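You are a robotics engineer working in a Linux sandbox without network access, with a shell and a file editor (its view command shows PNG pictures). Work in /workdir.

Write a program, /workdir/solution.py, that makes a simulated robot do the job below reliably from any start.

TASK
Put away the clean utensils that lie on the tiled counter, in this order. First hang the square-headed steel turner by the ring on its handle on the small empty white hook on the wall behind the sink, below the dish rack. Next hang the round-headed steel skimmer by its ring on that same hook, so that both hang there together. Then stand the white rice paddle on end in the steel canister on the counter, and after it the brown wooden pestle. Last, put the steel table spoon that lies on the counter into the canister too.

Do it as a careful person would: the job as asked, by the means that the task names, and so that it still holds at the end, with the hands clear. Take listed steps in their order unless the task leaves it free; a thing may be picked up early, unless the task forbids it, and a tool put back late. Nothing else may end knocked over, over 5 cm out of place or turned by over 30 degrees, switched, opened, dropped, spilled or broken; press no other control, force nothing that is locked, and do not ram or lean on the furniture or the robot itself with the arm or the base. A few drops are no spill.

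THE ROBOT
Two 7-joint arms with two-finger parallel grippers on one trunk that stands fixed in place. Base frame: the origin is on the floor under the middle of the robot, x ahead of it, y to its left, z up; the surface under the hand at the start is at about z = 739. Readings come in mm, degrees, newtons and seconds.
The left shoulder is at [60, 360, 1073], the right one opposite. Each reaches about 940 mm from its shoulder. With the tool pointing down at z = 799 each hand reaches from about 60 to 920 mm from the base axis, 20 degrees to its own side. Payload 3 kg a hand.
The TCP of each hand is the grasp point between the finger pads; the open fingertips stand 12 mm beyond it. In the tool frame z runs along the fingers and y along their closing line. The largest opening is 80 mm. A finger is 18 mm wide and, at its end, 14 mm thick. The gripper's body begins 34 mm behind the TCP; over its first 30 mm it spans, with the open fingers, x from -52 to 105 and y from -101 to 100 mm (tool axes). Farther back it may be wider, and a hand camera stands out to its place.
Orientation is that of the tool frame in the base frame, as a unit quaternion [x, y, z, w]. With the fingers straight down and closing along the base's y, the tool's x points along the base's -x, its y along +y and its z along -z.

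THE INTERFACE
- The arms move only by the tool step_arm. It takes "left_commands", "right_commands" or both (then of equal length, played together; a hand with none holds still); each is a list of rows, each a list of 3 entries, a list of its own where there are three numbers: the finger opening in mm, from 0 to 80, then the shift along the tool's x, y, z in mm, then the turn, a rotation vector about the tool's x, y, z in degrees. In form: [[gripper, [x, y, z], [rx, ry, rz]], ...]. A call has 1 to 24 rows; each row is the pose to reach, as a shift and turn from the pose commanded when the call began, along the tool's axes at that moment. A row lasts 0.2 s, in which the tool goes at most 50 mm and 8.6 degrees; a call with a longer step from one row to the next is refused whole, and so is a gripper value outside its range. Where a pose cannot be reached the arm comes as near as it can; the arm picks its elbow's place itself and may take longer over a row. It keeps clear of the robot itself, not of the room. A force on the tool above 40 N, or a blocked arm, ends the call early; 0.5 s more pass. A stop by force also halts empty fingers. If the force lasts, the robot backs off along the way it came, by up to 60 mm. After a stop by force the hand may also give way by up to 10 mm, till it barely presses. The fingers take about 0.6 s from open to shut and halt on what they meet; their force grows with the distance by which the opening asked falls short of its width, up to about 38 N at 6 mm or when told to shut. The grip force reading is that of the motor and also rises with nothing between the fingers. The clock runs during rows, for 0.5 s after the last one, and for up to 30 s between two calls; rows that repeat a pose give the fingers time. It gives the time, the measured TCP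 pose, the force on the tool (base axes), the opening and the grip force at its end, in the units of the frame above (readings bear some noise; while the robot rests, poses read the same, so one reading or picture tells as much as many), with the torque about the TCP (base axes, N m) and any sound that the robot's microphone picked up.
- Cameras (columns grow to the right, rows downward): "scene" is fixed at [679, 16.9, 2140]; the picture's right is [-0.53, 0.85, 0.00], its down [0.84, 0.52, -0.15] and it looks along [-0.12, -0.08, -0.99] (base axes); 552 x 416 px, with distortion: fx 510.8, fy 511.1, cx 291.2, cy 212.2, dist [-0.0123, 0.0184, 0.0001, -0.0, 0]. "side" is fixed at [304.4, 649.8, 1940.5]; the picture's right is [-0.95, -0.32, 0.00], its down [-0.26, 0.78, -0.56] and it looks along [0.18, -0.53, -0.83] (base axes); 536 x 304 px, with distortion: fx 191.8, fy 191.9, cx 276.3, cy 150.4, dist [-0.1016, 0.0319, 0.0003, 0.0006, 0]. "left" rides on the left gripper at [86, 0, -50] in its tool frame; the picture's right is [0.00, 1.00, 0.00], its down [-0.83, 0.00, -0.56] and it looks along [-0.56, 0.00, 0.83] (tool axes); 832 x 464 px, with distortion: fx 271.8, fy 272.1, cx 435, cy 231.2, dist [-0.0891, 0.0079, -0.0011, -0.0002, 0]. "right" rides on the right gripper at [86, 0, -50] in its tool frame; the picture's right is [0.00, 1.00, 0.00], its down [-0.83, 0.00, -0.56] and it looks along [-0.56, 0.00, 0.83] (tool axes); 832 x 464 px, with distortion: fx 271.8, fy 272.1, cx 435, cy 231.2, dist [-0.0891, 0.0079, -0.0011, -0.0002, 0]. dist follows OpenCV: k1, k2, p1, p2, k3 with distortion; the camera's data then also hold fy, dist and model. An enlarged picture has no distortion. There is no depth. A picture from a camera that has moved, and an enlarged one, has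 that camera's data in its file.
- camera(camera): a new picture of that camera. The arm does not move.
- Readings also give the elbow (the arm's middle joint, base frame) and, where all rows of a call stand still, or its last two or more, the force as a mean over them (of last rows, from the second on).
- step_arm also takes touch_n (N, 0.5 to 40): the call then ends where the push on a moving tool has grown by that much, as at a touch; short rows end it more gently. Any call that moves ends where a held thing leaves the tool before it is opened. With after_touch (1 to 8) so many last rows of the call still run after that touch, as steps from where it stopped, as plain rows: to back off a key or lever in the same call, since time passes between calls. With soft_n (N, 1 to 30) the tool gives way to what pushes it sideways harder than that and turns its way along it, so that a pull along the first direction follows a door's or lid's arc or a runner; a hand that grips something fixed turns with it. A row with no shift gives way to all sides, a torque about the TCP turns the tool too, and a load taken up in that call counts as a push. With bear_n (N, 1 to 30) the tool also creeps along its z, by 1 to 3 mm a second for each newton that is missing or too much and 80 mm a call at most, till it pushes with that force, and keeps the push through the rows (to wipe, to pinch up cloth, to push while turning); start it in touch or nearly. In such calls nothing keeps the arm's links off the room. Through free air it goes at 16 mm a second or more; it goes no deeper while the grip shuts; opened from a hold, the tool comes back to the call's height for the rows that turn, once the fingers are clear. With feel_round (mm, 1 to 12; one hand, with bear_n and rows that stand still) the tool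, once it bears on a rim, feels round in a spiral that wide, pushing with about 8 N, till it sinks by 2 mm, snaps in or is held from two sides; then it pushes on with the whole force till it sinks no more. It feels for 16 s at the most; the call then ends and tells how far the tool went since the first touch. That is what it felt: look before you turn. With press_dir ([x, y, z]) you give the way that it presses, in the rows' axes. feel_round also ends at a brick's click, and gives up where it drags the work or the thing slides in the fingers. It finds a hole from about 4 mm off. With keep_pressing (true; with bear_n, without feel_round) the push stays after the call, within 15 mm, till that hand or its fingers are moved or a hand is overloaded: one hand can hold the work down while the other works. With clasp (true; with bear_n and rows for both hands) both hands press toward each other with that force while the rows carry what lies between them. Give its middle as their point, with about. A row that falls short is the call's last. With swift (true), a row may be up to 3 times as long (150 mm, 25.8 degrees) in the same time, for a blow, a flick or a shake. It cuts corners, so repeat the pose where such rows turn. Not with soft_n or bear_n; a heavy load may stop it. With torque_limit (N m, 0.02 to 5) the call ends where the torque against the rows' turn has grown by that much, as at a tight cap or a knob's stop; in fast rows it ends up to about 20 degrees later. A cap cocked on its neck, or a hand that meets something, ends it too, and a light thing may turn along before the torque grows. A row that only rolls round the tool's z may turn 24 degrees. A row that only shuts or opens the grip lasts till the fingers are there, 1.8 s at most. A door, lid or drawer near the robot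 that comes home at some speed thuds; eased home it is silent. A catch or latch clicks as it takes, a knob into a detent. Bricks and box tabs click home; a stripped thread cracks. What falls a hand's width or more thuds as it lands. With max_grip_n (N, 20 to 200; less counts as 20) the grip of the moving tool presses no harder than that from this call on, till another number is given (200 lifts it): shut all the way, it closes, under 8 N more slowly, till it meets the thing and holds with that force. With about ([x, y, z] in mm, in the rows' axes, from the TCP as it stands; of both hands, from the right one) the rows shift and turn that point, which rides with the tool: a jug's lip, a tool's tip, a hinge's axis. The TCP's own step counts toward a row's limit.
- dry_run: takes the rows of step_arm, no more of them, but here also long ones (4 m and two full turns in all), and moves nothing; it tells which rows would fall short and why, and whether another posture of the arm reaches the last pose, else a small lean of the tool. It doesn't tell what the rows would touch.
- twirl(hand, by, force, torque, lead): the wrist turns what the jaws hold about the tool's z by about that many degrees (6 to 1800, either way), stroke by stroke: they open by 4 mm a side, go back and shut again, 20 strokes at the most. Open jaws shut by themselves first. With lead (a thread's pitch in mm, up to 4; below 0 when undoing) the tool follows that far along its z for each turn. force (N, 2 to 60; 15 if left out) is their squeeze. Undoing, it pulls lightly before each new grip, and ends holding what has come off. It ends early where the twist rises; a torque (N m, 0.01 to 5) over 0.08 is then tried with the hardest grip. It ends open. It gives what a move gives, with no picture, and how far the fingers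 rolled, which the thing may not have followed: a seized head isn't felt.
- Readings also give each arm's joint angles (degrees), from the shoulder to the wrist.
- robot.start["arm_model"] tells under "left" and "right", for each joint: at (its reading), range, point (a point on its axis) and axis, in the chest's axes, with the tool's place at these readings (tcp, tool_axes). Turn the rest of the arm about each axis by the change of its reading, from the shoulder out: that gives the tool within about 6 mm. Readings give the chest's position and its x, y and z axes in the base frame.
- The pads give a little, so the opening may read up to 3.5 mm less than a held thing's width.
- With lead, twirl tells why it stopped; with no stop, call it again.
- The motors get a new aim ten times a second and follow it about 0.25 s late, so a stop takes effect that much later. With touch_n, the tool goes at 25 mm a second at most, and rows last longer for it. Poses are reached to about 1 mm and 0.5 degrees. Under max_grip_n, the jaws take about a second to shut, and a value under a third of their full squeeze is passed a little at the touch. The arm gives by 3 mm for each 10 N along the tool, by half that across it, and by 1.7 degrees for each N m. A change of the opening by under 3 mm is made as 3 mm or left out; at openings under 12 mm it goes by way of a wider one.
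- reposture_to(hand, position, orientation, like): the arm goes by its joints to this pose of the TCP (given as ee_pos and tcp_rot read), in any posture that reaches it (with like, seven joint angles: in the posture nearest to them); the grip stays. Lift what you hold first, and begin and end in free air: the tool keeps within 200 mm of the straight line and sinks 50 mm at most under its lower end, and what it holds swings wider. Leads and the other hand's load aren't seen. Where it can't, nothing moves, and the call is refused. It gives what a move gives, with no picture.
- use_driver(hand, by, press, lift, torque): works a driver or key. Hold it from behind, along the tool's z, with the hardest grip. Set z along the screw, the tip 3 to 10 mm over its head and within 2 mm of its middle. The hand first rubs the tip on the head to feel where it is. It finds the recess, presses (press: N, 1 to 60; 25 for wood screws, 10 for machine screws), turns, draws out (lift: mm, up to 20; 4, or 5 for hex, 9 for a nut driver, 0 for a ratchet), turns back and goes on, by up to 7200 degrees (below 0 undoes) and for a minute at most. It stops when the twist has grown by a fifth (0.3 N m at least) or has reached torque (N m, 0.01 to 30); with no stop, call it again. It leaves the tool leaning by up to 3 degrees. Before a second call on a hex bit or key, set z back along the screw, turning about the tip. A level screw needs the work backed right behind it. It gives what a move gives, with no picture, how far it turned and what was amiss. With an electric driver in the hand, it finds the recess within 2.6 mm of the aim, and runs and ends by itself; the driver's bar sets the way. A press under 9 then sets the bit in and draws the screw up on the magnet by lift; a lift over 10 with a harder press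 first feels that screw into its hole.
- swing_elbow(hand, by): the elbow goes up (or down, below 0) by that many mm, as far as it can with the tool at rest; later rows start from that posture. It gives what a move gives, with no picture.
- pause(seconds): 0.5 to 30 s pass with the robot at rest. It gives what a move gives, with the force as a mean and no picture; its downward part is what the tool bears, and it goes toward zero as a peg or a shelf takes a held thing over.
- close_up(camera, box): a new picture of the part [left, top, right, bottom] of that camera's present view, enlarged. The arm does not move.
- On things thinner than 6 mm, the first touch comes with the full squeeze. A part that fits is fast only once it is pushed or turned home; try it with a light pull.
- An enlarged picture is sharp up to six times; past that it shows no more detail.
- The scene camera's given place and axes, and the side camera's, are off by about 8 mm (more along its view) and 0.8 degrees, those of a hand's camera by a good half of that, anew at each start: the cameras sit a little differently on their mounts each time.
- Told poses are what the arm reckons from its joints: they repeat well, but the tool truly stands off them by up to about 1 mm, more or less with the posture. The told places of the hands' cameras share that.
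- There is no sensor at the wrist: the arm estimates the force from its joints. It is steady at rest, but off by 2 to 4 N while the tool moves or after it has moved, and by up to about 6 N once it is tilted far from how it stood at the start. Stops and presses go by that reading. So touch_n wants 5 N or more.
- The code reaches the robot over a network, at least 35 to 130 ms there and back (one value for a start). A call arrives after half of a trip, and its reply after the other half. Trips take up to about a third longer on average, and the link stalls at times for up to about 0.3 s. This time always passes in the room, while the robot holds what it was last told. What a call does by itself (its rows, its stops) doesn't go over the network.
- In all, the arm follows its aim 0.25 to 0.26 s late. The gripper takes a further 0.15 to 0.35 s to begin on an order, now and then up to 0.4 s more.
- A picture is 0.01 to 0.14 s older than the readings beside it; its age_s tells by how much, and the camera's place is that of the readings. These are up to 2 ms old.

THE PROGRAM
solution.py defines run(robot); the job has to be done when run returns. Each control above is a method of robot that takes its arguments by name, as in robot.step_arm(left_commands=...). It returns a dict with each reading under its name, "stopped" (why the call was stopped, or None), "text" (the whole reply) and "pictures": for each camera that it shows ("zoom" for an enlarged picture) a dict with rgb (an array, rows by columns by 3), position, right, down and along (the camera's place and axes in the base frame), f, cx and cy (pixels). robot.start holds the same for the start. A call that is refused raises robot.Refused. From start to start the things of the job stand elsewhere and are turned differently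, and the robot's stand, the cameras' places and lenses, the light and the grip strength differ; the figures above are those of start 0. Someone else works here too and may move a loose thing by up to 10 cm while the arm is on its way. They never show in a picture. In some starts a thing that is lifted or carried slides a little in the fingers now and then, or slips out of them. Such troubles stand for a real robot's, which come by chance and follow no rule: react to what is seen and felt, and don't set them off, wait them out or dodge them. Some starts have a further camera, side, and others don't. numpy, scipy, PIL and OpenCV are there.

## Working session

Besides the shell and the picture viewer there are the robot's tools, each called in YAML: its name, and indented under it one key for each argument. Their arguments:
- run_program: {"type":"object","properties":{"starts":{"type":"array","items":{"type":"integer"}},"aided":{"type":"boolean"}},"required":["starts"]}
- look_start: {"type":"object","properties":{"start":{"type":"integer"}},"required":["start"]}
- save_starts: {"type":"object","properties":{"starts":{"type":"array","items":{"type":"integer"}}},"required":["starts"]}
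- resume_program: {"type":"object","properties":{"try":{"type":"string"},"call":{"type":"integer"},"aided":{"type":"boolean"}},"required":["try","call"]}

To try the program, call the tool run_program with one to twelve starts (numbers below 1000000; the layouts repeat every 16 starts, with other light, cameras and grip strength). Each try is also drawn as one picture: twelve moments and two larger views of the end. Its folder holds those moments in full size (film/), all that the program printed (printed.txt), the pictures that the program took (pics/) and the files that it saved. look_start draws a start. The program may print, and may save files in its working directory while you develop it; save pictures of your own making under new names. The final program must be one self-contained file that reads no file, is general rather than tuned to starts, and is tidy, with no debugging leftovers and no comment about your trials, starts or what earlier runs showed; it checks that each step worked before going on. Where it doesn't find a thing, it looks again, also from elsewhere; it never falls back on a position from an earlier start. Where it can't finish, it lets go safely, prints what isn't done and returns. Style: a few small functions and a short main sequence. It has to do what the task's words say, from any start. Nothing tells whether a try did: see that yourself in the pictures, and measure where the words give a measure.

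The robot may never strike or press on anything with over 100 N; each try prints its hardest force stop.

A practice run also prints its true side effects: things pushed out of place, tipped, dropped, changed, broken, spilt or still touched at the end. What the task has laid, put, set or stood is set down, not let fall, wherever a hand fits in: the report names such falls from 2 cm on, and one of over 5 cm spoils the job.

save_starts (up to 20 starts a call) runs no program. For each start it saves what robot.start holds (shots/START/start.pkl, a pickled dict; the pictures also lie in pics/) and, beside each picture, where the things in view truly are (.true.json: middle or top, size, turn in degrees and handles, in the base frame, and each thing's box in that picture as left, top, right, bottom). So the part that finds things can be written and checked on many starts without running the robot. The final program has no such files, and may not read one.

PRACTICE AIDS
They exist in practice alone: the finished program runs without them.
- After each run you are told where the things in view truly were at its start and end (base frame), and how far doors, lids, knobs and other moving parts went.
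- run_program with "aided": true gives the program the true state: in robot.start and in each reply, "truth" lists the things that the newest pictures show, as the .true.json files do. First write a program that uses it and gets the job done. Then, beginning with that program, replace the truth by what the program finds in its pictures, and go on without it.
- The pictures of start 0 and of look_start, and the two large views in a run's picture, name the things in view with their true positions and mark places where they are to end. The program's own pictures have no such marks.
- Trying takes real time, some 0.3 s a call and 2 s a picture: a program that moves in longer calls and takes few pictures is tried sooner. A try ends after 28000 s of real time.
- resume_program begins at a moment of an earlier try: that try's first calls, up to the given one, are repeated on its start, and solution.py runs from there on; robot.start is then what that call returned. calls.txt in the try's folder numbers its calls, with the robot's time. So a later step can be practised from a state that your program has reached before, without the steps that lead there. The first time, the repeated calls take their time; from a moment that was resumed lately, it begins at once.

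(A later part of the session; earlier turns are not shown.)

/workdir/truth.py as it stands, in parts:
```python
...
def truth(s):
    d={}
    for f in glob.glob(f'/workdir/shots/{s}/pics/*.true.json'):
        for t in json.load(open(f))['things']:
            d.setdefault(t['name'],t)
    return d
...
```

View /workdir/v/m.png

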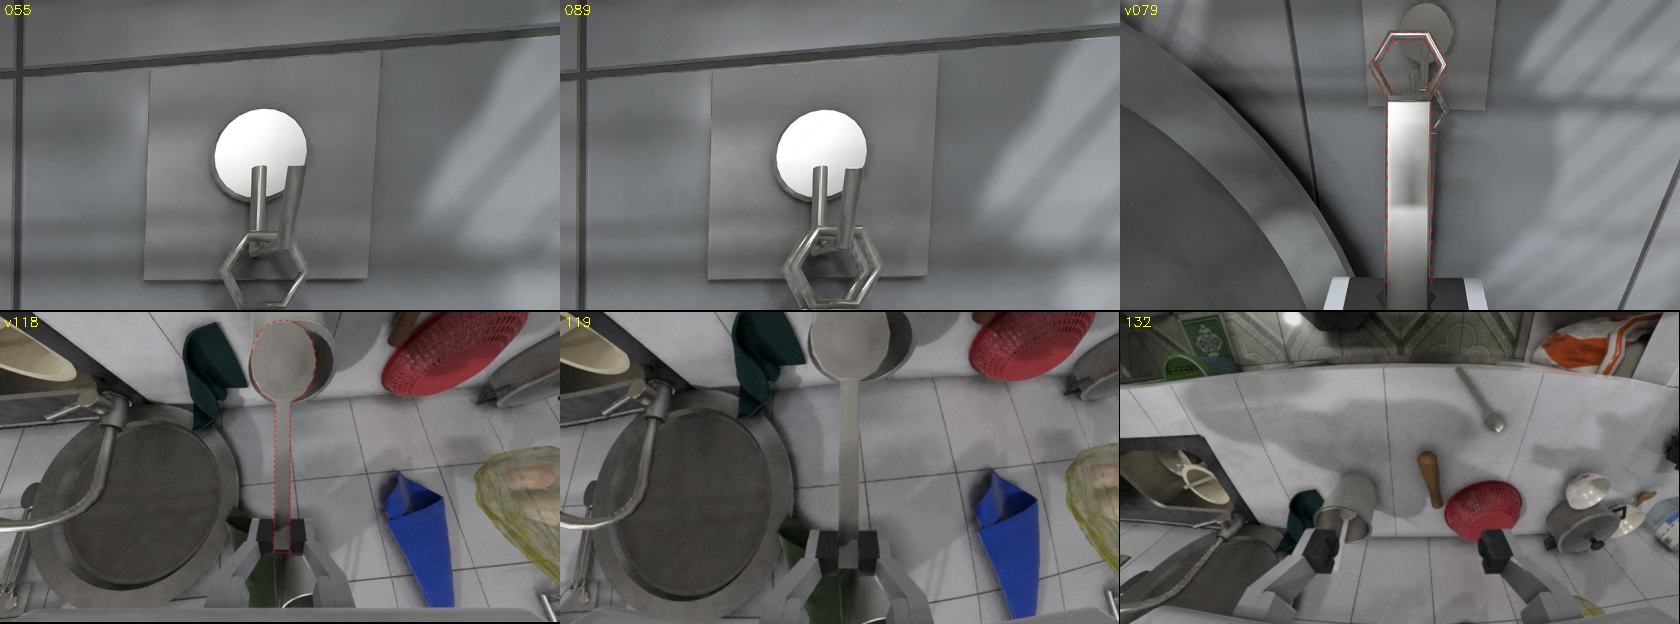

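```bash
cd /workdir && cat main.py
```

```text
"""Hang the turner and the skimmer on the wall hook, then stand the rice paddle, the pestle and the
spoon in the canister. Lengths are in mm and angles in degrees; a pose is a 4 x 4 matrix."""
from dataclasses import dataclass
from itertools import product

import cv2
import numpy as np
from scipy import fft
from scipy.spatial.transform import Rotation

COUNTER = 739.0
COUNTER_DEPTH = 505.0
UP = np.array([0.0, 0.0, 1.0])
RANDOM = np.random.default_rng(0)


class Trouble(Exception):
    """A step did not work out."""


# ---------------------------------------------------------------- poses

def pose(at=(0, 0, 0), turn=(0, 0, 0)):
    matrix = np.eye(4)
    matrix[:3, :3] = Rotation.from_rotvec(turn, degrees=True).as_matrix()
    matrix[:3, 3] = at
    return matrix


def raised(matrix, by):
    return pose(by * UP) @ matrix


def apply(matrix, points):
    return np.asarray(points) @ matrix[:3, :3].T + matrix[:3, 3]


def inverse(matrix):
    return np.linalg.inv(matrix)


def turn_of(matrix):
    return Rotation.from_matrix(matrix[:3, :3]).as_rotvec(degrees=True)


def yaw_of(matrix):
    """The heading that has the y axis of a pose to its left."""
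    return np.degrees(np.arctan2(-matrix[0, 1], matrix[1, 1]))


def distance(one, other):
    return np.linalg.norm(one[:3, 3] - other[:3, 3])


def heading(angle):
    return np.array([np.cos(np.radians(angle)), np.sin(np.radians(angle)), 0.0])


def pointing(at, yaw=0.0, pitch=0.0):
    """The tool pitched from straight down toward the heading yaw, with its camera trailing."""
    return pose(at, (0, 0, yaw)) @ pose(turn=(0, 180 - pitch, 0))


def line(start, goal, stride=35.0, long_way=False):
    """Evenly spaced poses up to the goal. They turn about the vertical the short or the long way."""
    yaw = (yaw_of(goal) - yaw_of(start) + 180) % 360 - 180
    yaw -= np.copysign(360, yaw) * long_way
    tilt = turn_of(inverse(start) @ pose(turn=(0, 0, -yaw)) @ goal)
    count = int(max(distance(start, goal), (abs(yaw) + np.linalg.norm(tilt)) * 5) / stride) + 1
    path = []
    for share in np.linspace(0, 1, count + 1)[1:]:
        path.append(pose(turn=(0, 0, share * yaw)) @ start @ pose(turn=share * tilt))
        path[-1][:3, 3] = start[:3, 3] + share * (goal - start)[:3, 3]
    return path


def lines(start, *goals, stride=35.0):
    return [at for a, b in zip((start, *goals), goals) for at in line(a, b, stride)]


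# ---------------------------------------------------------------- shapes

def edges(corners, z=0.0, step=4.0):
    """Cut a polyline into short segments. A point is x, y, z and, on a round rod, its radius."""
    corners = np.array([(*corner, *(z, 0.0)[len(corner) - 2:]) for corner in corners], float)
    cuts = [np.linspace(a, b, max(1, round(np.linalg.norm(b - a) / step)) + 1)
            for a, b in zip(corners, corners[1:])]
    return np.concatenate([np.stack([cut[:-1], cut[1:]], 1) for cut in cuts])


def mirrored(segments):
    return np.concatenate([segments, segments * [1, -1, 1, -1]])


def rod(corners, step=4.0):
    segments = edges(corners, step=step)
    return np.concatenate([segments, segments * [1, 1, 1, -1]])


def oval(middle, long, wide, z, upto=180.0, count=14):
    angles = np.radians(np.linspace(0, upto, count + 1))
    return mirrored(edges(np.c_[middle + long * np.cos(angles), wide * np.sin(angles)], z, 99))


def placed(matrix, parts):
    return [np.dstack([apply(matrix, part[..., :3]), part[..., 3]]) for part in parts]


def block(*spans):
    return np.array(list(product(*(np.linspace(low, high, int(high - low) // 14 + 2) for low, high in spans))))


@dataclass(eq=False)
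class Thing:
    """A thing's x runs from the end that is held to the other end, and its z is up as it lies."""
    name: str
    parts: list
    length: float
    height: float
    slope: float = 0.0
    width: float = 0.0
    grip: np.ndarray = None
    balance: float = 0.0

    def lying(self, x, y, yaw):
        return pose((x, y, COUNTER + self.height), (0, 0, yaw)) @ pose(turn=(0, -self.slope, 0))

    def points(self, at=np.eye(4)):
        return np.concatenate(placed(at, self.parts))[:, 0]


RING = rod([(*11 * heading(angle), 1.1) for angle in range(30, 331, 60)], 2.5)
SHANK = mirrored(edges([(12, 7), (166, 7)]))
BLADE = mirrored(edges([(166.5, 9), (166.5, 28), (236.5, 28), (236.5, 0)]))
TURNER = Thing("turner", [RING, SHANK, BLADE], 237, 2, 0, 14, pointing((75, 0, 13), 0, -34), 100)
SKIMMER = Thing("skimmer", [RING, SHANK, oval(206, 34, 34, 0, 165)], 240, 2, 0, 14, TURNER.grip, 100)
PADDLE = Thing("rice paddle", [mirrored(edges([(0, 0), (0, 6), (114, 6)])), oval(152, 38, 27.5, 1, 165)],
               190, 8, 0, 12, pointing((14, 0, 7), 180, -40), 90)
PESTLE = Thing("pestle", [rod([(13, 0, 0, 23), (50, 0, 0, 21.7), (80, 0, 0, 17.5)]),
                          rod([(80, 0, 0, 17.5), (112, 0, 0, 13.2), (163, 0, 0, 16)])],
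               172, 23.5, -2.6, 46, pointing((27, 0, 2), 180, -42.6), 50)
SPOON = Thing("spoon", [mirrored(edges([(0, 0), (0, 5.7), (110, 5.7)])), oval(135, 25, 18, 0.5, 160)],
              160, 1.5, 3.2, 11.5, pointing((14, 0, 13), 180, -36.8), 75)
CANISTER = Thing("canister", [oval(0, 55, 55, 0, count=24), oval(0, 62, 62, 0, count=24)], 0, 125)
CANISTER_DEPTH = 121.0

# The hook's origin is the end of its tip, and its x points into the wall.
ON_WALL = pose((35.3, 0, 10), (0, -90, 0))
HOOK_PLATE = [oval(3.8, 12.8, 12.8, 2.1, 165), mirrored(edges([(-31, 0), (-31, 31), (31, 31), (31, 0)]))]
HOOK = [rod([(0, 0, 0, 1.6), (6.7, 0, -16.2, 1.6), (32, 0, -14.1, 1.6), (32, 0, 10.3, 1.6)], 2.0),
        *placed(ON_WALL, HOOK_PLATE)]

# The hand, in the tool frame.
FINGER_PADS = mirrored(np.concatenate([edges([(9.1, 49, 8.8), (8.4, 49.2, -5.7)], step=1.2),
                                       edges([(8.4, 48, -6), (-8.4, 48, -6), (-8.4, 41.5, -6)], step=1.2),
                                       edges([(9.1, 49, 8.8), (9.1, 41.5, 8.8)], step=1.2)]))
HAND = np.concatenate([block((-28, 28), (-101, 101), (-95, -36)), block((-52, 104), (-18, 18), (-80, -44)),
                       block((-48, 48), (-48, 48), (-290, -95))[::3]])


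# ---------------------------------------------------------------- vision

def edge_field(rgb, floor=0.008):
    """Edge directions as doubled angles: one field with weak edges counting nearly in full,
    and one that peaks on the very edge."""
    light = cv2.GaussianBlur(np.log(rgb.astype(np.float32) + 12), (0, 0), 0.8)
    slope = (cv2.Scharr(light, -1, 1, 0) + 1j * cv2.Scharr(light, -1, 0, 1)) / 32
    tensor = (slope ** 2).mean(2)
    size = np.abs(tensor) + 1e-12
    return tensor / (size + floor ** 2), tensor / size * np.log1p(np.sqrt(size) / floor)


def sample(image, pixels):
    pixels = pixels.astype(np.float32)
    return cv2.remap(image, pixels[..., 0], pixels[..., 1], cv2.INTER_LINEAR)


class View:
    """A picture together with the camera that took it."""

    def __init__(self, picture, correction=0.0):
        self.rgb, self.eye = picture["rgb"], picture["position"] + correction
        self.axes = np.array([picture["right"], picture["down"], picture["along"]])
        self.focal = np.array([picture["f"], picture.get("fy", picture["f"])])
        self.centre = np.array([picture["cx"], picture["cy"]])
        self.lens = picture.get("dist", np.zeros(5))
        self.fields = {}

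    def project(self, points):
        local = (points - self.eye) @ self.axes.T
        x, y = np.moveaxis(local[..., :2] / np.maximum(local[..., 2:], 1.0), -1, 0)
        k1, k2, p1, p2, k3 = self.lens
        r = np.minimum(x * x + y * y, 6.0)
        scale = 1 + r * (k1 + r * (k2 + r * k3))
        return self.centre + self.focal * np.stack([x * scale + 2 * p1 * x * y + p2 * (r + 2 * x * x),
                                                    y * scale + 2 * p2 * x * y + p1 * (r + 2 * y * y)], -1)

    def field(self, blur):
        """The edge field, blurred by that many pixels; for None the one that peaks on the edge."""
        if not self.fields:
            self.fields[0], self.fields[None] = (np.dstack([f.real, f.imag]).astype(np.float32)
                                                 for f in edge_field(self.rgb))
        if blur not in self.fields:
            self.fields[blur] = cv2.GaussianBlur(self.fields[0], (0, 0), blur)
        return self.fields[blur]

    def agreement(self, pixels, blur):
        """How well the picture has an edge along each of the segments [poses, n, 2, 2]."""
        way = pixels[..., 1, :] - pixels[..., 0, :]
        normal = (way[..., 1] - 1j * way[..., 0]) ** 2
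        seen = sample(self.field(blur), pixels.mean(-2))
        return (seen[..., 0] * normal.real + seen[..., 1] * normal.imag) / (np.abs(normal) + 1e-9)

    def outline(self, segments, poses):
        """Pixels of the segments at each pose. A rod shows its profile to any side."""
        points = segments[..., :3].reshape(-1, 3) @ poses[:, :3, :3].transpose(0, 2, 1) + poses[:, None, :3, 3]
        points = points.reshape(len(poses), -1, 2, 3)
        if segments[..., 3].any():
            across = np.cross(points[:, :, 1:] - points[:, :, :1], points[:, :, :1] - self.eye)
            points += segments[..., 3:] * across / np.linalg.norm(across, axis=-1, keepdims=True)
        return self.project(points)


def support(views, parts, at):
    """The share of each part's outline that the pictures show."""
    return np.array([np.mean([view.agreement(view.outline(part, at[None]), 0) for view in views])
                     for part in parts])


def likeness(views, parts, at):
    shares = support(views, parts, at)
    return (shares.mean() + shares.min()) / 2


def fit(views, parts, guess, spread, pivot=(0, 0, 0), rounds=16, count=240):
    """Shift and turn a pose along its own axes, by about spread, till the outline lies on edges."""
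    segments = np.concatenate(parts)
    weights = np.concatenate([np.full(len(part), 1 / len(part)) for part in parts])
    spread = np.array(spread, float)
    mean, scatter = np.zeros(6), np.eye(6)

    def poses(steps):
        moves = np.tile(np.eye(4), (len(steps), 1, 1))
        moves[:, :3, :3] = Rotation.from_rotvec(steps[:, 3:] * spread[3:], degrees=True).as_matrix()
        moves[:, :3, 3] = steps[:, :3] * spread[:3] + pivot - moves[:, :3, :3] @ pivot
        return guess @ moves

    for left in range(rounds, 0, -1):
        steps = RANDOM.multivariate_normal(mean, scatter, count) * (spread > 0)
        trials, scores = poses(steps), -0.002 * (steps ** 2).sum(1)
        for view in views:
            pixels = view.outline(segments, trials)
            wander = np.median(pixels[:, :, 0].std(0).min(-1))
            blur = None if wander < 1.5 or left < 5 else min(8, 2 ** int(np.log2(wander / 1.5)))
            scores += view.agreement(pixels, blur) @ weights
        best = steps[np.argsort(-scores)[:count // 10]]
        scatter = 0.3 * scatter + 0.7 * (best - mean).T @ (best - mean) / len(best) + 1e-9 * np.eye(6)
        mean = best.mean(0)
    return poses(mean[None])[0]


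def match(view, parts, plane, size, yaws, cell=2.0):
    """Lay the picture onto a plane and slide the outline over it: scores and places."""
    rows, columns = (np.arange(0, extent, cell) for extent in size)
    grid = np.stack(np.meshgrid(rows, columns, [0.0], indexing="ij"), -1)[:, :, 0]
    field = edge_field(sample(view.rgb, view.project(apply(plane, grid))), 0.012)[0]
    field = sum(unit * cv2.GaussianBlur(f.astype(np.float32), (0, 0), 0.7)
                for unit, f in ((1, field.real), (1j, field.imag)))
    segments = np.concatenate(parts)[..., :2] @ [1j, 1] / cell
    weights = np.concatenate([np.full(len(part), 1 / len(part) / len(parts)) for part in parts])
    middle = segments.mean()
    shape = [fft.next_fast_len(n + int(np.abs(segments - middle).max()) + 2) for n in field.shape]
    spectrum = fft.fft2(field.astype(np.complex64), shape)
    found = []
    for yaw in yaws:
        turn = np.exp(-1j * np.radians(yaw))
        spots, ways = (segments.mean(1) - middle) * turn, np.diff(segments)[:, 0] * turn
        stamp = np.zeros(shape, np.complex64)
        np.add.at(stamp, (np.rint(spots.imag).astype(int), np.rint(spots.real).astype(int)),
                  -weights * (ways / np.abs(ways)) ** 2)
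        scores = fft.ifft2(spectrum * fft.fft2(stamp).conj()).real[:len(rows), :len(columns)]
        for _ in range(3):
            row, column = np.unravel_index(scores.argmax(), scores.shape)
            origin = (column + 1j * row - middle * turn) * cell
            found.append((scores[row, column], plane @ pose((origin.imag, origin.real, 0), (0, 0, yaw))))
            scores[max(0, row - 10):row + 10, max(0, column - 10):column + 10] = -1
    return found


def distinct(found, count, apart=12.0):
    kept = []
    for _, at in sorted(found, key=lambda entry: -entry[0]):
        if len(kept) < count and all(distance(at, other) > apart for other in kept):
            kept.append(at)
    return kept


def settle(view, thing, guess, reach):
    """Fit a thing that rests on the counter."""
    level = pose(guess[:3, 3], (0, 0, yaw_of(guess)))
    spread = [reach, reach, 0, 0, 0, 0.4 * reach if thing.length else 0]
    level = fit([view], placed(inverse(level) @ guess, thing.parts), level, spread, (thing.length / 2, 0, 0))
    return thing.lying(*level[:2, 3], yaw_of(level))


# ---------------------------------------------------------------- arms

class Arm:
    """An arm with its gripper and its camera."""

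    def __init__(self, robot, side, home, posture):
        self.robot, self.side, self.home, self.posture = robot, side, pointing(home), posture
        self.reading = robot.start
        self.aim, self.opening, self.mount = self.at, 80.0, np.zeros(3)
        self.thing = self.held = None

    def read(self, name):
        return self.reading[f"{self.side}_{name}"]

    @property
    def at(self):
        return pose(self.read("ee_pos"), Rotation.from_quat(self.read("tcp_rot")).as_rotvec(degrees=True))

    def rows(self, path):
        steps = inverse(self.aim) @ np.array(path)
        return {f"{self.side}_commands": [[self.opening, step[:3, 3].tolist(), turn_of(step).tolist()]
                                          for step in steps]}

    def reaches(self, path):
        return "fall short" not in self.robot.dry_run(**self.rows(path[::-(len(path) // 24 + 1)][::-1]))["text"]

    def follow(self, path, **options):
        """Go through the poses and tell whether the last one was reached."""
        for first in range(0, len(path), 24):
            rows = path[first:first + 24]
            self.reading = self.robot.step_arm(**self.rows(rows), **options)
            error = inverse(rows[-1]) @ self.at
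            if self.reading["stopped"] or np.abs([*error[:3, 3], *turn_of(error)]).max() > 6:
                self.aim = self.at
                return False
            self.aim = rows[-1] @ pose(0.25 * error[:3, 3], 0.25 * turn_of(error))
        return True

    def go(self, path):
        if not self.follow(path):
            raise Trouble(f"the {self.side} arm did not get through: {self.reading['stopped']}")

    def move(self, *goals, stride=35.0):
        self.go(lines(self.aim, *goals, stride=stride))

    def feel(self, *goals, stride=5.0, force=7.0):
        """Move gently and tell whether something was touched on the way."""
        return not self.follow(lines(self.aim, *goals, stride=stride), touch_n=force)

    def travel(self, goal):
        """Move through free air, turning whichever way round the wrist allows."""
        paths = [line(self.aim, goal, long_way=long_way) for long_way in (False, True)]
        self.go(next(filter(self.reaches, paths), paths[0]))

    def return_home(self):
        """Go back with an open hand, and into the usual posture."""
        self.opening = 80.0
        self.travel(self.home)
        if np.abs(np.subtract(self.read("joint angles"), self.posture)).max() > 25:
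            self.reading = self.robot.reposture_to(hand=self.side, position=self.home[:3, 3].tolist(),
                                                   orientation=[0, 1, 0, 0], like=self.posture)
            self.aim = self.at

    def grip(self, opening):
        self.opening = float(opening)
        self.follow([self.aim])

    def look(self, points=None):
        """A picture of the hand's camera, enlarged round the points if any are given."""
        correction = self.at[:3, :3] @ self.mount
        view = View(self.robot.camera(camera=self.side)["pictures"][self.side], correction)
        if points is None:
            return view
        pixels, size = view.project(points[..., :3].reshape(-1, 3)), np.array(view.rgb.shape[1::-1])
        half = size * np.clip(((np.ptp(pixels, axis=0) + 30) / size).max(), 0.2, 1) / 2
        middle = np.clip((pixels.min(0) + pixels.max(0)) / 2, half, size - half)
        box = [int(edge) for edge in (*middle - half, *middle + half)]
        return View(self.robot.close_up(camera=self.side, box=box)["pictures"]["zoom"], correction)

    def calibrate(self):
        """Find where the camera truly sits, judged by the open fingers in its picture."""
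        view = self.look()
        fits = [fit([view], [FINGER_PADS], pose(depth * view.axes[2]) @ self.at, [4, 4, 4, 0, 0, 0], count=400)
                for depth in (0, -8, 8, -16, 16)]
        best = max(fits, key=lambda at: likeness([view], [FINGER_PADS], at))
        if likeness([view], [FINGER_PADS], best) > 0.7:
            self.mount -= (inverse(self.at) @ best)[:3, 3]


# ---------------------------------------------------------------- the kitchen

class Kitchen:
    """The arms, and what is known of the room: the hook and where each thing was last seen."""

    def __init__(self, robot):
        self.left = Arm(robot, "left", (400, 360, 1060), [0, -37, 0, 155, 0, 62, 0])
        self.right = Arm(robot, "right", (400, -60, 1060), [-66, 40, 116, 135, -37, 70, 71])
        self.hook, self.places = None, {}

    @property
    def wall(self):
        return self.hook[0, 3] + 36


def facing_wall(at):
    return pointing(at, 190, -110)


def turn_to_wall(arm, y):
    arm.move(facing_wall((560, y, 1110)))


def turn_to_counter(arm):
    arm.move(facing_wall((560, arm.aim[1, 3], 1110)))
    arm.return_home()


def find_hook(arm):
    """Search the wall behind the sink from afar, then measure the hook from both sides."""
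    turn_to_wall(arm, -450)
    for y in (-450, -370, -530):
        arm.move(facing_wall((560, y, 1110)))
        view = arm.look(np.array([(860, y - 150, 1270), (860, y + 150, 1130)]))
        found = [entry for x in range(740, 1020, 15) for entry in
                 match(view, HOOK_PLATE, pose((x, y - 170, 1120), turn_of(ON_WALL)), (160, 340), [0], 1.5)]
        for guess in distinct(found, 2, 50):
            hook = fit([view], HOOK, guess @ inverse(ON_WALL), [6, 2, 2, 0, 0, 0])
            for back, sides in ((150, [0]), (70, [-65, 65])):
                views = []
                for side in sides:
                    arm.move(facing_wall(hook[:3, 3] + (-back, side, -60)))
                    views.append(arm.look(np.concatenate(placed(hook, HOOK))))
                hook = fit(views, HOOK, hook, [back / 25, 2, 2, 0, 0, 0], count=500)
            if likeness(views, HOOK, hook) > 0.4:
                turn_to_counter(arm)
                return hook
    raise Trouble("the hook was not found")


def find(kitchen, arm, thing):
    raise NotImplementedError


def grasp(arm, thing, at, grip):
    """From above a thing, look once more, go down to it, take it and lift it a little."""
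    view = arm.look()
    at = settle(view, thing, at, 4)
    if likeness([view], thing.parts[:2], at) < 0.4:
        raise Trouble(f"the {thing.name} is not where it was")
    goal = at @ grip
    arm.opening = min(80, thing.width + 26)
    arm.move(raised(goal, 45))
    if arm.feel(raised(goal, 8)):
        raise Trouble(f"something is in the way of the {thing.name}")
    if arm.feel(raised(goal, 0 if thing is PESTLE else -6), stride=1.5, force=6):
        arm.move(raised(arm.aim, 0.5))
    arm.grip(0)
    held = inverse(at) @ arm.at
    arm.thing, arm.held = thing, inverse(pose((held[0, 3], 0, held[2, 3]), turn_of(grip)))
    arm.move(raised(arm.aim, 40), stride=12)
    check_hold(arm)


def check_hold(arm):
    if abs(arm.read("finger_gap") + 1 - arm.thing.width) > 5:
        thing, arm.thing = arm.thing, None
        raise Trouble(f"the {thing.name} is not in the hand")


def measure_hold(arm, parts):
    """See how the thing sits between the fingers."""
    check_hold(arm)
    view = arm.look(np.concatenate(placed(arm.at @ arm.held, parts)))
    at = fit([view], parts, arm.at @ arm.held, [4, 0.7, 0, 0, 0, 0.7], inverse(arm.held)[:3, 3], 20, 400)
    if likeness([view], parts, at) < 0.4:
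        raise Trouble(f"the {arm.thing.name} does not show in the hand")
    arm.held = inverse(arm.at) @ at


def pick(kitchen, arm, thing):
    at = find(kitchen, arm, thing)
    goal = at @ thing.grip
    arm.travel(raised(goal, 150))
    arm.move(raised(goal, 65))
    grasp(arm, thing, at, thing.grip)
    arm.move(raised(goal, 130))


def hang(kitchen, thing, depth):
    """Thread the ring over the hook's tip, lower it onto the wire that far in, and let go."""
    arm, hook = kitchen.right, kitchen.hook

    def ring_at(x, z, swing):
        return hook @ pose((x, 0, z), (0, 0, 10)) @ pose(turn=(0, 90 + swing, 0)) @ pose(turn=(180, 0, 0))

    def tool_for(x, z, swing):
        return ring_at(x, z, swing) @ inverse(arm.held)

    pick(kitchen, arm, thing)
    turn_to_wall(arm, hook[1, 3])
    arm.move(tool_for(-25, 4, 26))
    measure_hold(arm, [RING, SHANK[SHANK[:, 0, 0] < 65]])
    arm.move(tool_for(-12, 4, 26), stride=10)
    if arm.feel(tool_for(0, 2, 26), tool_for(5, -10, 26), tool_for(9, -15, 18), tool_for(depth, -15, 4), stride=3):
        raise Trouble(f"the ring of the {thing.name} struck the hook")
    if not arm.feel(tool_for(depth, -27, 4), stride=1, force=5):
        raise Trouble(f"the ring of the {thing.name} missed the hook")
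    arm.move(raised(arm.aim, 0.7))
    arm.grip(40)
    arm.thing = None
    arm.move(pose((-60, 0, 0)) @ arm.aim, stride=10)
    arm.move(pose((0, 60, 10)) @ arm.aim)
    view = arm.look(np.concatenate(placed(hook, HOOK)))
    turn_to_counter(arm)


def stand(kitchen, thing, foot, lean):
    """Lower a utensil into the canister till its end is on the floor, and let go."""
    arm = kitchen.left
    canister = find(kitchen, arm, CANISTER)
    pick(kitchen, arm, thing)

    def tool_for(x, height):
        upright = pose(turn=(0, 90, 0)) @ pose((-thing.length, 0, 0), (180, 0, 0))
        at = pose(canister[:3, 3] + (foot[0] + x, foot[1], height), np.cross(UP, (*lean, 0))) @ upright
        return at @ inverse(arm.held)

    arm.move(pose((420, *arm.aim[1:2, 3], 1000), turn_of(arm.aim)))
    arm.travel(tool_for(-170, 60))
    arm.move(tool_for(-100, 25))
    measure_hold(arm, thing.parts)
    view = arm.look()
    canister = settle(view, CANISTER, canister, 4)
    arm.move(tool_for(0, 20), stride=25)
    if arm.feel(tool_for(0, 10 - CANISTER_DEPTH)):
        raise Trouble(f"the {thing.name} did not go into the canister")
    if not arm.feel(tool_for(0, -10 - CANISTER_DEPTH), stride=1.5, force=6):
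        raise Trouble(f"the {thing.name} did not reach the floor")
    arm.move(raised(arm.aim, 1))
    arm.grip(thing.width + 14)
    arm.thing = None
    arm.move(arm.aim @ pose((0, 0, -60)), stride=10)
    arm.move(arm.aim @ pose((0, 0, -100)))
    arm.return_home()


def run(robot):
    kitchen = Kitchen(robot)
    for arm in (kitchen.left, kitchen.right):
        arm.return_home()
        arm.calibrate()
    kitchen.hook = find_hook(kitchen.right)
    hang(kitchen, TURNER, 25)
    hang(kitchen, SKIMMER, 15)
    stand(kitchen, PADDLE, (22, -16), (7.5, -5.5))
    stand(kitchen, PESTLE, (-4, 4), (6, 7))
    stand(kitchen, SPOON, (-32, -14), (-5, -3))
```

```bash
cd /workdir && cat tail.py aid.py lg.sh show.py dev.py truth.py; ls; ls runs
```

```text
# ================= development tail
import pickle, time, traceback, inspect
_n = [0]; _truth = {}; _t = [0.0]
def _log(*a):
    with open('log.txt', 'a') as f: print('%6.1f' % _t[0], *a, file=f)
def _p(T): return '(%.1f %.1f %.1f | y%.1f)' % (*T[:3, 3], yaw_of(T))
def _p6(T): return '(%.1f %.1f %.1f | %.1f %.1f %.1f)' % (*T[:3, 3], *turn_of(T))
def _who():
    return '>'.join(f.function for f in inspect.stack(0)[2:7][::-1] if not f.function.startswith(('_', '<', 'run')))
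class _Robot:
    def __init__(s, r): s._r = r; s.start = r.start; s.Refused = r.Refused; s._see(r.start)
    def _see(s, r):
        _t[0] = r.get('t', _t[0])
        for t in r.get('truth') or []: _truth[t['name']] = t
    def __getattr__(s, name):
        def call(**k):
            _n[0] += 1
            r = getattr(s._r, name)(**k); s._see(r)
            if name in ('step_arm', 'reposture_to'):
                h = k.get('hand') or ('left' if 'left_commands' in k else 'right')
                T = pose(r[h + '_ee_pos'], Rotation.from_quat(r[h + '_tcp_rot']).as_rotvec(degrees=True))
                _log('#%d' % _n[0], h[0], _who(), _p(T), 'p%.0f' % np.degrees(np.arctan2(T[2, 0], -T[2, 2])), np.round(r[h + '_joint angles']).astype(int).tolist(), 'F', r[h + '_wrist_force'], 'gap', r[h + '_finger_gap'], (r['stopped'] or '')[:110], *[l for l in r['text'].split('\n') if 'sound' in l.lower() or 'heard' in l.lower()])
            if name == 'dry_run' and 'short' in r['text']: _log('   dry', r['text'][:150])
            return r
        return call
_look0 = Arm.look
def _look(s, points=None, *a, **k):
    v = _look0(s, points, *a, **k); v.tag = 'v%03d' % _n[0]
    pickle.dump(dict(view=v.__dict__, at=s.at, side=s.side, who=_who(), truth=dict(_truth), held=s.held, thing=s.thing and s.thing.name), open(v.tag + '.pkl', 'wb'))
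    return v
Arm.look = _look
_like0 = likeness
def likeness(views, parts, at):
    l = _like0(views, parts, at)
    if parts[0] is not FINGER_PADS:
        _log('   like', _who(), [v.tag for v in views], _p6(at), support(views, parts, at).round(2), '%.2f' % l)
        for v in views:
            im = v.__dict__.setdefault('im', v.rgb[:, :, ::-1].copy())
            for a, b in v.outline(np.concatenate(parts), at[None])[0]:
                if np.abs([a, b]).max() < 1e4: cv2.line(im, tuple(((a * .7 + b * .3) * 16).astype(int)), tuple(((b * .7 + a * .3) * 16).astype(int)), (0, 0, 255), 1, cv2.LINE_AA, 4)
            cv2.imwrite(v.tag + '.jpg', im)
    return l
_init0 = Trouble.__init__
def _tinit(s, *a): _init0(s, *a); _log('!! TROUBLE', *a)
Trouble.__init__ = _tinit
_mh0 = measure_hold
def measure_hold(arm, *a):
    h = arm.held; r = _mh0(arm, *a); _log('   hold change', _p6(inverse(h) @ arm.held), _cmp(arm)); return r
_N = {'turner': 'steel turner', 'skimmer': 'steel skimmer', 'spoon': 'table spoon', 'canister': 'steel canister'}
def _cmp(arm):
    th = arm.thing; t = _truth.get(_N.get(th.name, th.name))
    if not t: return ''
    at = arm.at @ arm.held
    return 'true centre off by %s' % (apply(inverse(at), t['centre']) - ((th.length - 10.8) / 2 if th in (TURNER, SKIMMER) else th.length / 2, 0, 0)).round(1), 'tilt', t['tilt'], 'mine %.1f' % np.degrees(np.arcsin(-at[2, 0]))
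def _true(th):
    t = _truth[{'turner': 'steel turner', 'skimmer': 'steel skimmer', 'spoon': 'table spoon', 'canister': 'steel canister'}.get(th.name, th.name)]
    c = np.array(t['centre'])
    if th is CANISTER: return th.lying(c[0], c[1], 0)
    yaw = {'turner': 0, 'skimmer': 0, 'pestle': 13.6}.get(th.name, t['yaw'])
    o = c - heading(yaw) * ((th.length - 10.8) / 2 if th in (TURNER, SKIMMER) else th.length / 2)
    return th.lying(o[0], o[1], yaw)
_run0 = run
def run(robot):
    try: _run0(_Robot(robot))
    except Exception as e: _log(traceback.format_exc()); print(repr(e))
def find(kitchen, arm, thing):
    arm.return_home(); arm.look(); return _true(thing)
#!/bin/bash
# lg.sh run start [from] [to]
sed -e 's/[a-z_>]*>\([a-z_]*\)>\(move\|feel\|travel\|grip\)\(>go\)\?>follow/\1>\2/' -e 's/>go>follow//' -e 's/stopped in row \([0-9]*\) ([a-z]* hand): /STOP\1 /' -e 's/the force on the tool changed by as much as was asked.*now l[a-z]*/touch/' -e 's/; the commanded.*one//' runs/*$1_start$2/log.txt | cut -c1-190 | sed -n "${3:-1},${4:-\$}p"
import sys,os,subprocess,glob
from dev import *
# show.py run start cols width tags...
R=glob.glob(f'runs/*{sys.argv[1]}_start{sys.argv[2]}')[0]; F=[]
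for t in sys.argv[5:]:
    f=f'{R}/v{int(t):03d}'
    if os.path.exists(f+'.jpg'): F.append(f+'.jpg')
    else: cv2.imwrite(f'v/{int(t):03d}.png',lv(f).rgb[:,:,::-1]); F.append(f'v/{int(t):03d}.png')
subprocess.run(['python3','mont.py','v/m.png',*sys.argv[3:5],*F])
import pickle,json,glob,sys,time
from main import *
from truth import truth,start
np.set_printoptions(precision=2,suppress=True,linewidth=200)
def load(n): return pickle.load(open(n if n.endswith('.pkl') else n+'.pkl','rb'))
def tool(p,h):
    s=p['state']; T=np.eye(4); T[:3,3]=s[h+'_ee_pos']; T[:3,:3]=Rotation.from_quat(s[h+'_tcp_rot']).as_matrix(); return T
def lv(n):
    d=load(n); v=View.__new__(View); v.__dict__=d['view']; v.fields={}; v.d=d; return v
def draw(v,parts,at,im=None,k=1,col=(0,0,255)):
    if im is None: im=cv2.resize(v.rgb[:,:,::-1],None,fx=k,fy=k,interpolation=cv2.INTER_CUBIC)
    for a,b in (v.outline(np.concatenate(parts),at[None])[0]+.5)*k-.5:
        if np.abs([a,b]).max()<1e4: cv2.line(im,tuple(((a*.75+b*.25)*16).astype(int)),tuple(((b*.75+a*.25)*16).astype(int)),col,1,cv2.LINE_AA,4)
    return im
def p6(T): return '(%.1f %.1f %.1f | %.1f %.1f %.1f)' % (*T[:3, 3], *turn_of(T))
def true_pose(tr,th):
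    if isinstance(tr,int): tr=truth(tr%16)
    t=tr[{'turner':'steel turner','skimmer':'steel skimmer','spoon':'table spoon','canister':'steel canister'}.get(th.name,th.name)]
    c=np.array(t['centre'])
    if th is CANISTER: return th.lying(c[0],c[1],0)
    yaw={'turner':0,'skimmer':0,'pestle':13.6}.get(th.name,t['yaw'])
    o=c-heading(yaw)*((th.length-10.8)/2 if th in(TURNER,SKIMMER) else th.length/2)
    return th.lying(o[0],o[1],yaw)
import json,glob,pickle
def truth(s):
    d={}
    for f in glob.glob(f'/workdir/shots/{s}/pics/*.true.json'):
        for t in json.load(open(f))['things']:
            d.setdefault(t['name'],t)
    return d
def start(s): return pickle.load(open(f'/workdir/shots/{s}/start.pkl','rb'))
aid.py
base.py
dev.py
kin.py
lg.sh
main.py
mont.py
p1_old.py
p1_vision.py
pics
runs
shots
show.py
solution.py
start0
t1.py
t2.py
t3.py
t4.py
t5.py
tail.py
truth.py
v
x1.py
002_start0
003_start0
004_start0
005_start17
005_start18
005_start20
005_start25
005_start26
005_start30
006_start0
007_start12
008_start2
008_start28
009_start0
010_start28
011_start28
```

```bash
cd /workdir && cat kin.py t4.py; ls runs/011_start28 runs/005_start17; python3 -c "
from truth import *
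import json
for k,v in truth(0).items(): print(json.dumps(v)[:260])
"
```

```text
import numpy as np
from scipy.spatial.transform import Rotation as Rot
from scipy.optimize import least_squares
class Model:
    def __init__(s,m,chest=(0,0,1073)):
        s.at=np.array(m['at']); s.ax=np.array(m['axis']); s.ax/=np.linalg.norm(s.ax,axis=1)[:,None]
        s.pt=np.array(m['point'])+chest; s.rng=np.array(m['range']); s.tcp=np.array(m['tcp'])+chest; s.R=np.array(m['tool_axes']).T
    def fk(s,q,full=False):
        R=np.eye(3); t=np.zeros(3); P=[];A=[]
        Rs=Rot.from_rotvec(s.ax*np.radians(np.asarray(q)-s.at)[:,None]).as_matrix()
        for i in range(7):
            P.append(R@s.pt[i]+t); A.append(R@s.ax[i])
            t=t+R@(s.pt[i]-Rs[i]@s.pt[i]); R=R@Rs[i]
        if full: return R@s.tcp+t,R@s.R,np.array(P),np.array(A)
        return R@s.tcp+t,R@s.R
    def ik(s,p,R,q0,w=0.02,margin=3,it=60):
        q=np.clip(np.array(q0,float),s.rng[:,0]+margin,s.rng[:,1]-margin)
        def f(q):
            a,B=s.fk(q)
            return np.r_[a-p,Rot.from_matrix(B@R.T).as_rotvec()*300,w*(q-q0)]
        r=least_squares(f,q,bounds=(s.rng[:,0]+margin-1e-6,s.rng[:,1]-margin+1e-6),max_nfev=it)
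        return r.x,np.linalg.norm(r.fun[:6])
def frame(z,x):
    z=np.array(z,float);z/=np.linalg.norm(z);x=np.array(x,float);x=x-z*(x@z);x/=np.linalg.norm(x)
    return np.c_[x,np.cross(z,x),z]
from dev import *
from kin import Model,least_squares,Rot
M=Model(start(0)['arm_model']['right']); S=np.array([60,-360,1073.])
def swing(q):
    P=M.fk(q,True)[2]; w=P[4]-S; w/=np.linalg.norm(w); e=P[3]-S; up=UP-w*w[2]; up/=np.linalg.norm(up); out=np.cross(w,up)
    return np.degrees(np.arctan2(e@out,e@up))
def ik(T,psi,q0):
    def f(q):
        a,B=M.fk(q); return np.r_[a-T[:3,3],Rot.from_matrix(B@T[:3,:3].T).as_rotvec()*300,3*(swing(q)-psi)]
    r=least_squares(f,np.array(q0,float)); return r.x,np.linalg.norm(r.fun)
if __name__=='__main__':
  for psi in (30,45,60):
    print('swing',psi)
    for name,T in (('home',pointing((400,-60,1060))),('grasp',pointing((573,100,754),0,-30)),('grasp2',pointing((423,-80,754),0,-30)),('via',facing_wall((560,-450,1110))),('via404',facing_wall((560,-404,1110))),
      *[(f'h{x},{y},{p}',pointing((x,y,1120),188,-90-p)) for x in (700,910) for y in (-404,-504) for p in (-10,30)]):
        q,e=ik(T,psi,[-50,45,60,130,20 if name[:2] in('ho','gr') else 130,60,10]); print('  ',name,q.round(),round(e,1),M.fk(q,True)[2][3].round())
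runs/005_start17:
calls.txt
film
film.png
h0.pkl
h0.png
h0z.pkl
h0z.png
h1.pkl
h1.png
h1z.pkl
h1z.png
pics
printed.txt
sl.pkl
sl.png
slz.pkl
slz.png
solution.py
sr.pkl
sr.png
srz.pkl
srz.png

runs/011_start28:
calls.txt
film
film.png
log.txt
pics
printed.txt
solution.py
v003.pkl
v007.pkl
v012.pkl
v015.pkl
v018.jpg
v018.pkl
v021.jpg
v021.pkl
v029.pkl
v033.jpg
v033.pkl
v045.jpg
v045.pkl
v055.pkl
v063.pkl
v067.jpg
v067.pkl
v079.jpg
v079.pkl
v089.pkl
v097.pkl
v100.pkl
v104.jpg
v104.pkl
v118.jpg
v118.pkl
v119.pkl
v132.pkl
v135.pkl
v140.jpg
v140.pkl
{"name": "steel turner", "centre": [561.0, -30.0, 741.0], "size": [56.0, 4.0, 247.0], "yaw": -90.0, "tilt": 90, "foot_top_z": [738.0, 743.0], "box": [257, 155, 290, 167]}
{"name": "white hook", "top": [871.0, -454.0, 1175.0], "size": [8.0, 24.0], "yaw": -90.0}
{"name": "steel skimmer", "centre": [563.0, 100.0, 741.0], "size": [68.0, 4.0, 251.0], "yaw": -90.0, "tilt": 90, "foot_top_z": [738.0, 743.0], "box": [250, 168, 283, 183]}
{"name": "rice paddle", "centre": [465.0, 229.0, 744.0], "size": [190.0, 55.0, 10.0], "yaw": -178.0, "tilt": 0, "foot_top_z": [739.0, 749.0], "box": [261, 193, 289, 204]}
{"name": "rack pot", "top": [684.0, 267.0, 743.0], "size": [79.0, 79.0], "yaw": 25.0}
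{"name": "pestle", "centre": [643.0, 413.0, 759.0], "size": [46.0, 46.0, 172.0], "yaw": -90.0, "tilt": 92, "foot_top_z": [729.0, 789.0], "handles": [[676.0, 421.0, 758.0]], "box": [223, 211, 251, 219]}
{"name": "table spoon", "centre": [493.0, 580.0, 741.0], "size": [160.0, 36.0, 10.0], "yaw": 4.0, "tilt": 3, "foot_top_z": [732.0, 751.0], "box": [235, 246, 264, 257]}
{"name": "steel canister", "centre": [684.0, 267.0, 802.0], "size": [116.0, 116.0, 125.0], "yaw": 25.0, "tilt": 0, "foot_top_z": [739.0, 864.0], "box": [227, 176, 249, 201]}
{"name": "rice bowl", "centre": [760.0, -185.0, 1379.0], "size": [112.0, 107.0, 56.0], "yaw": -90.0, "tilt": 86, "foot_top_z": [1321.0, 1437.0], "box": [234, 53, 254, 74]}
{"name": "steel dipper", "centre": [852.0, 212.0, 1262.0], "size": [256.0, 99.0, 139.0], "yaw": 0.0, "tilt": 56, "foot_top_z": [1117.0, 1406.0], "box": [180, 102, 221, 150]}
{"name": "hand towel", "centre": [866.0, 485.0, 1158.0], "corners": [[881.0, 435.0, 1073.0], [885.0, 546.0, 1107.0], [844.0, 544.0, 1063.0], [864.0, 418.0, 1107.0]], "top_z": 1361.0, "own_corners": [[851.0, 550.0, 1059.0], [864.0, 418.0, 1107.0], [875.0, 428.0
{"name": "tea cup", "centre": [800.0, -173.0, 1603.0], "size": [60.0, 57.0, 51.0], "yaw": -90.0, "tilt": 180, "foot_top_z": [1578.0, 1629.0], "box": [224, 8, 238, 25]}
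```

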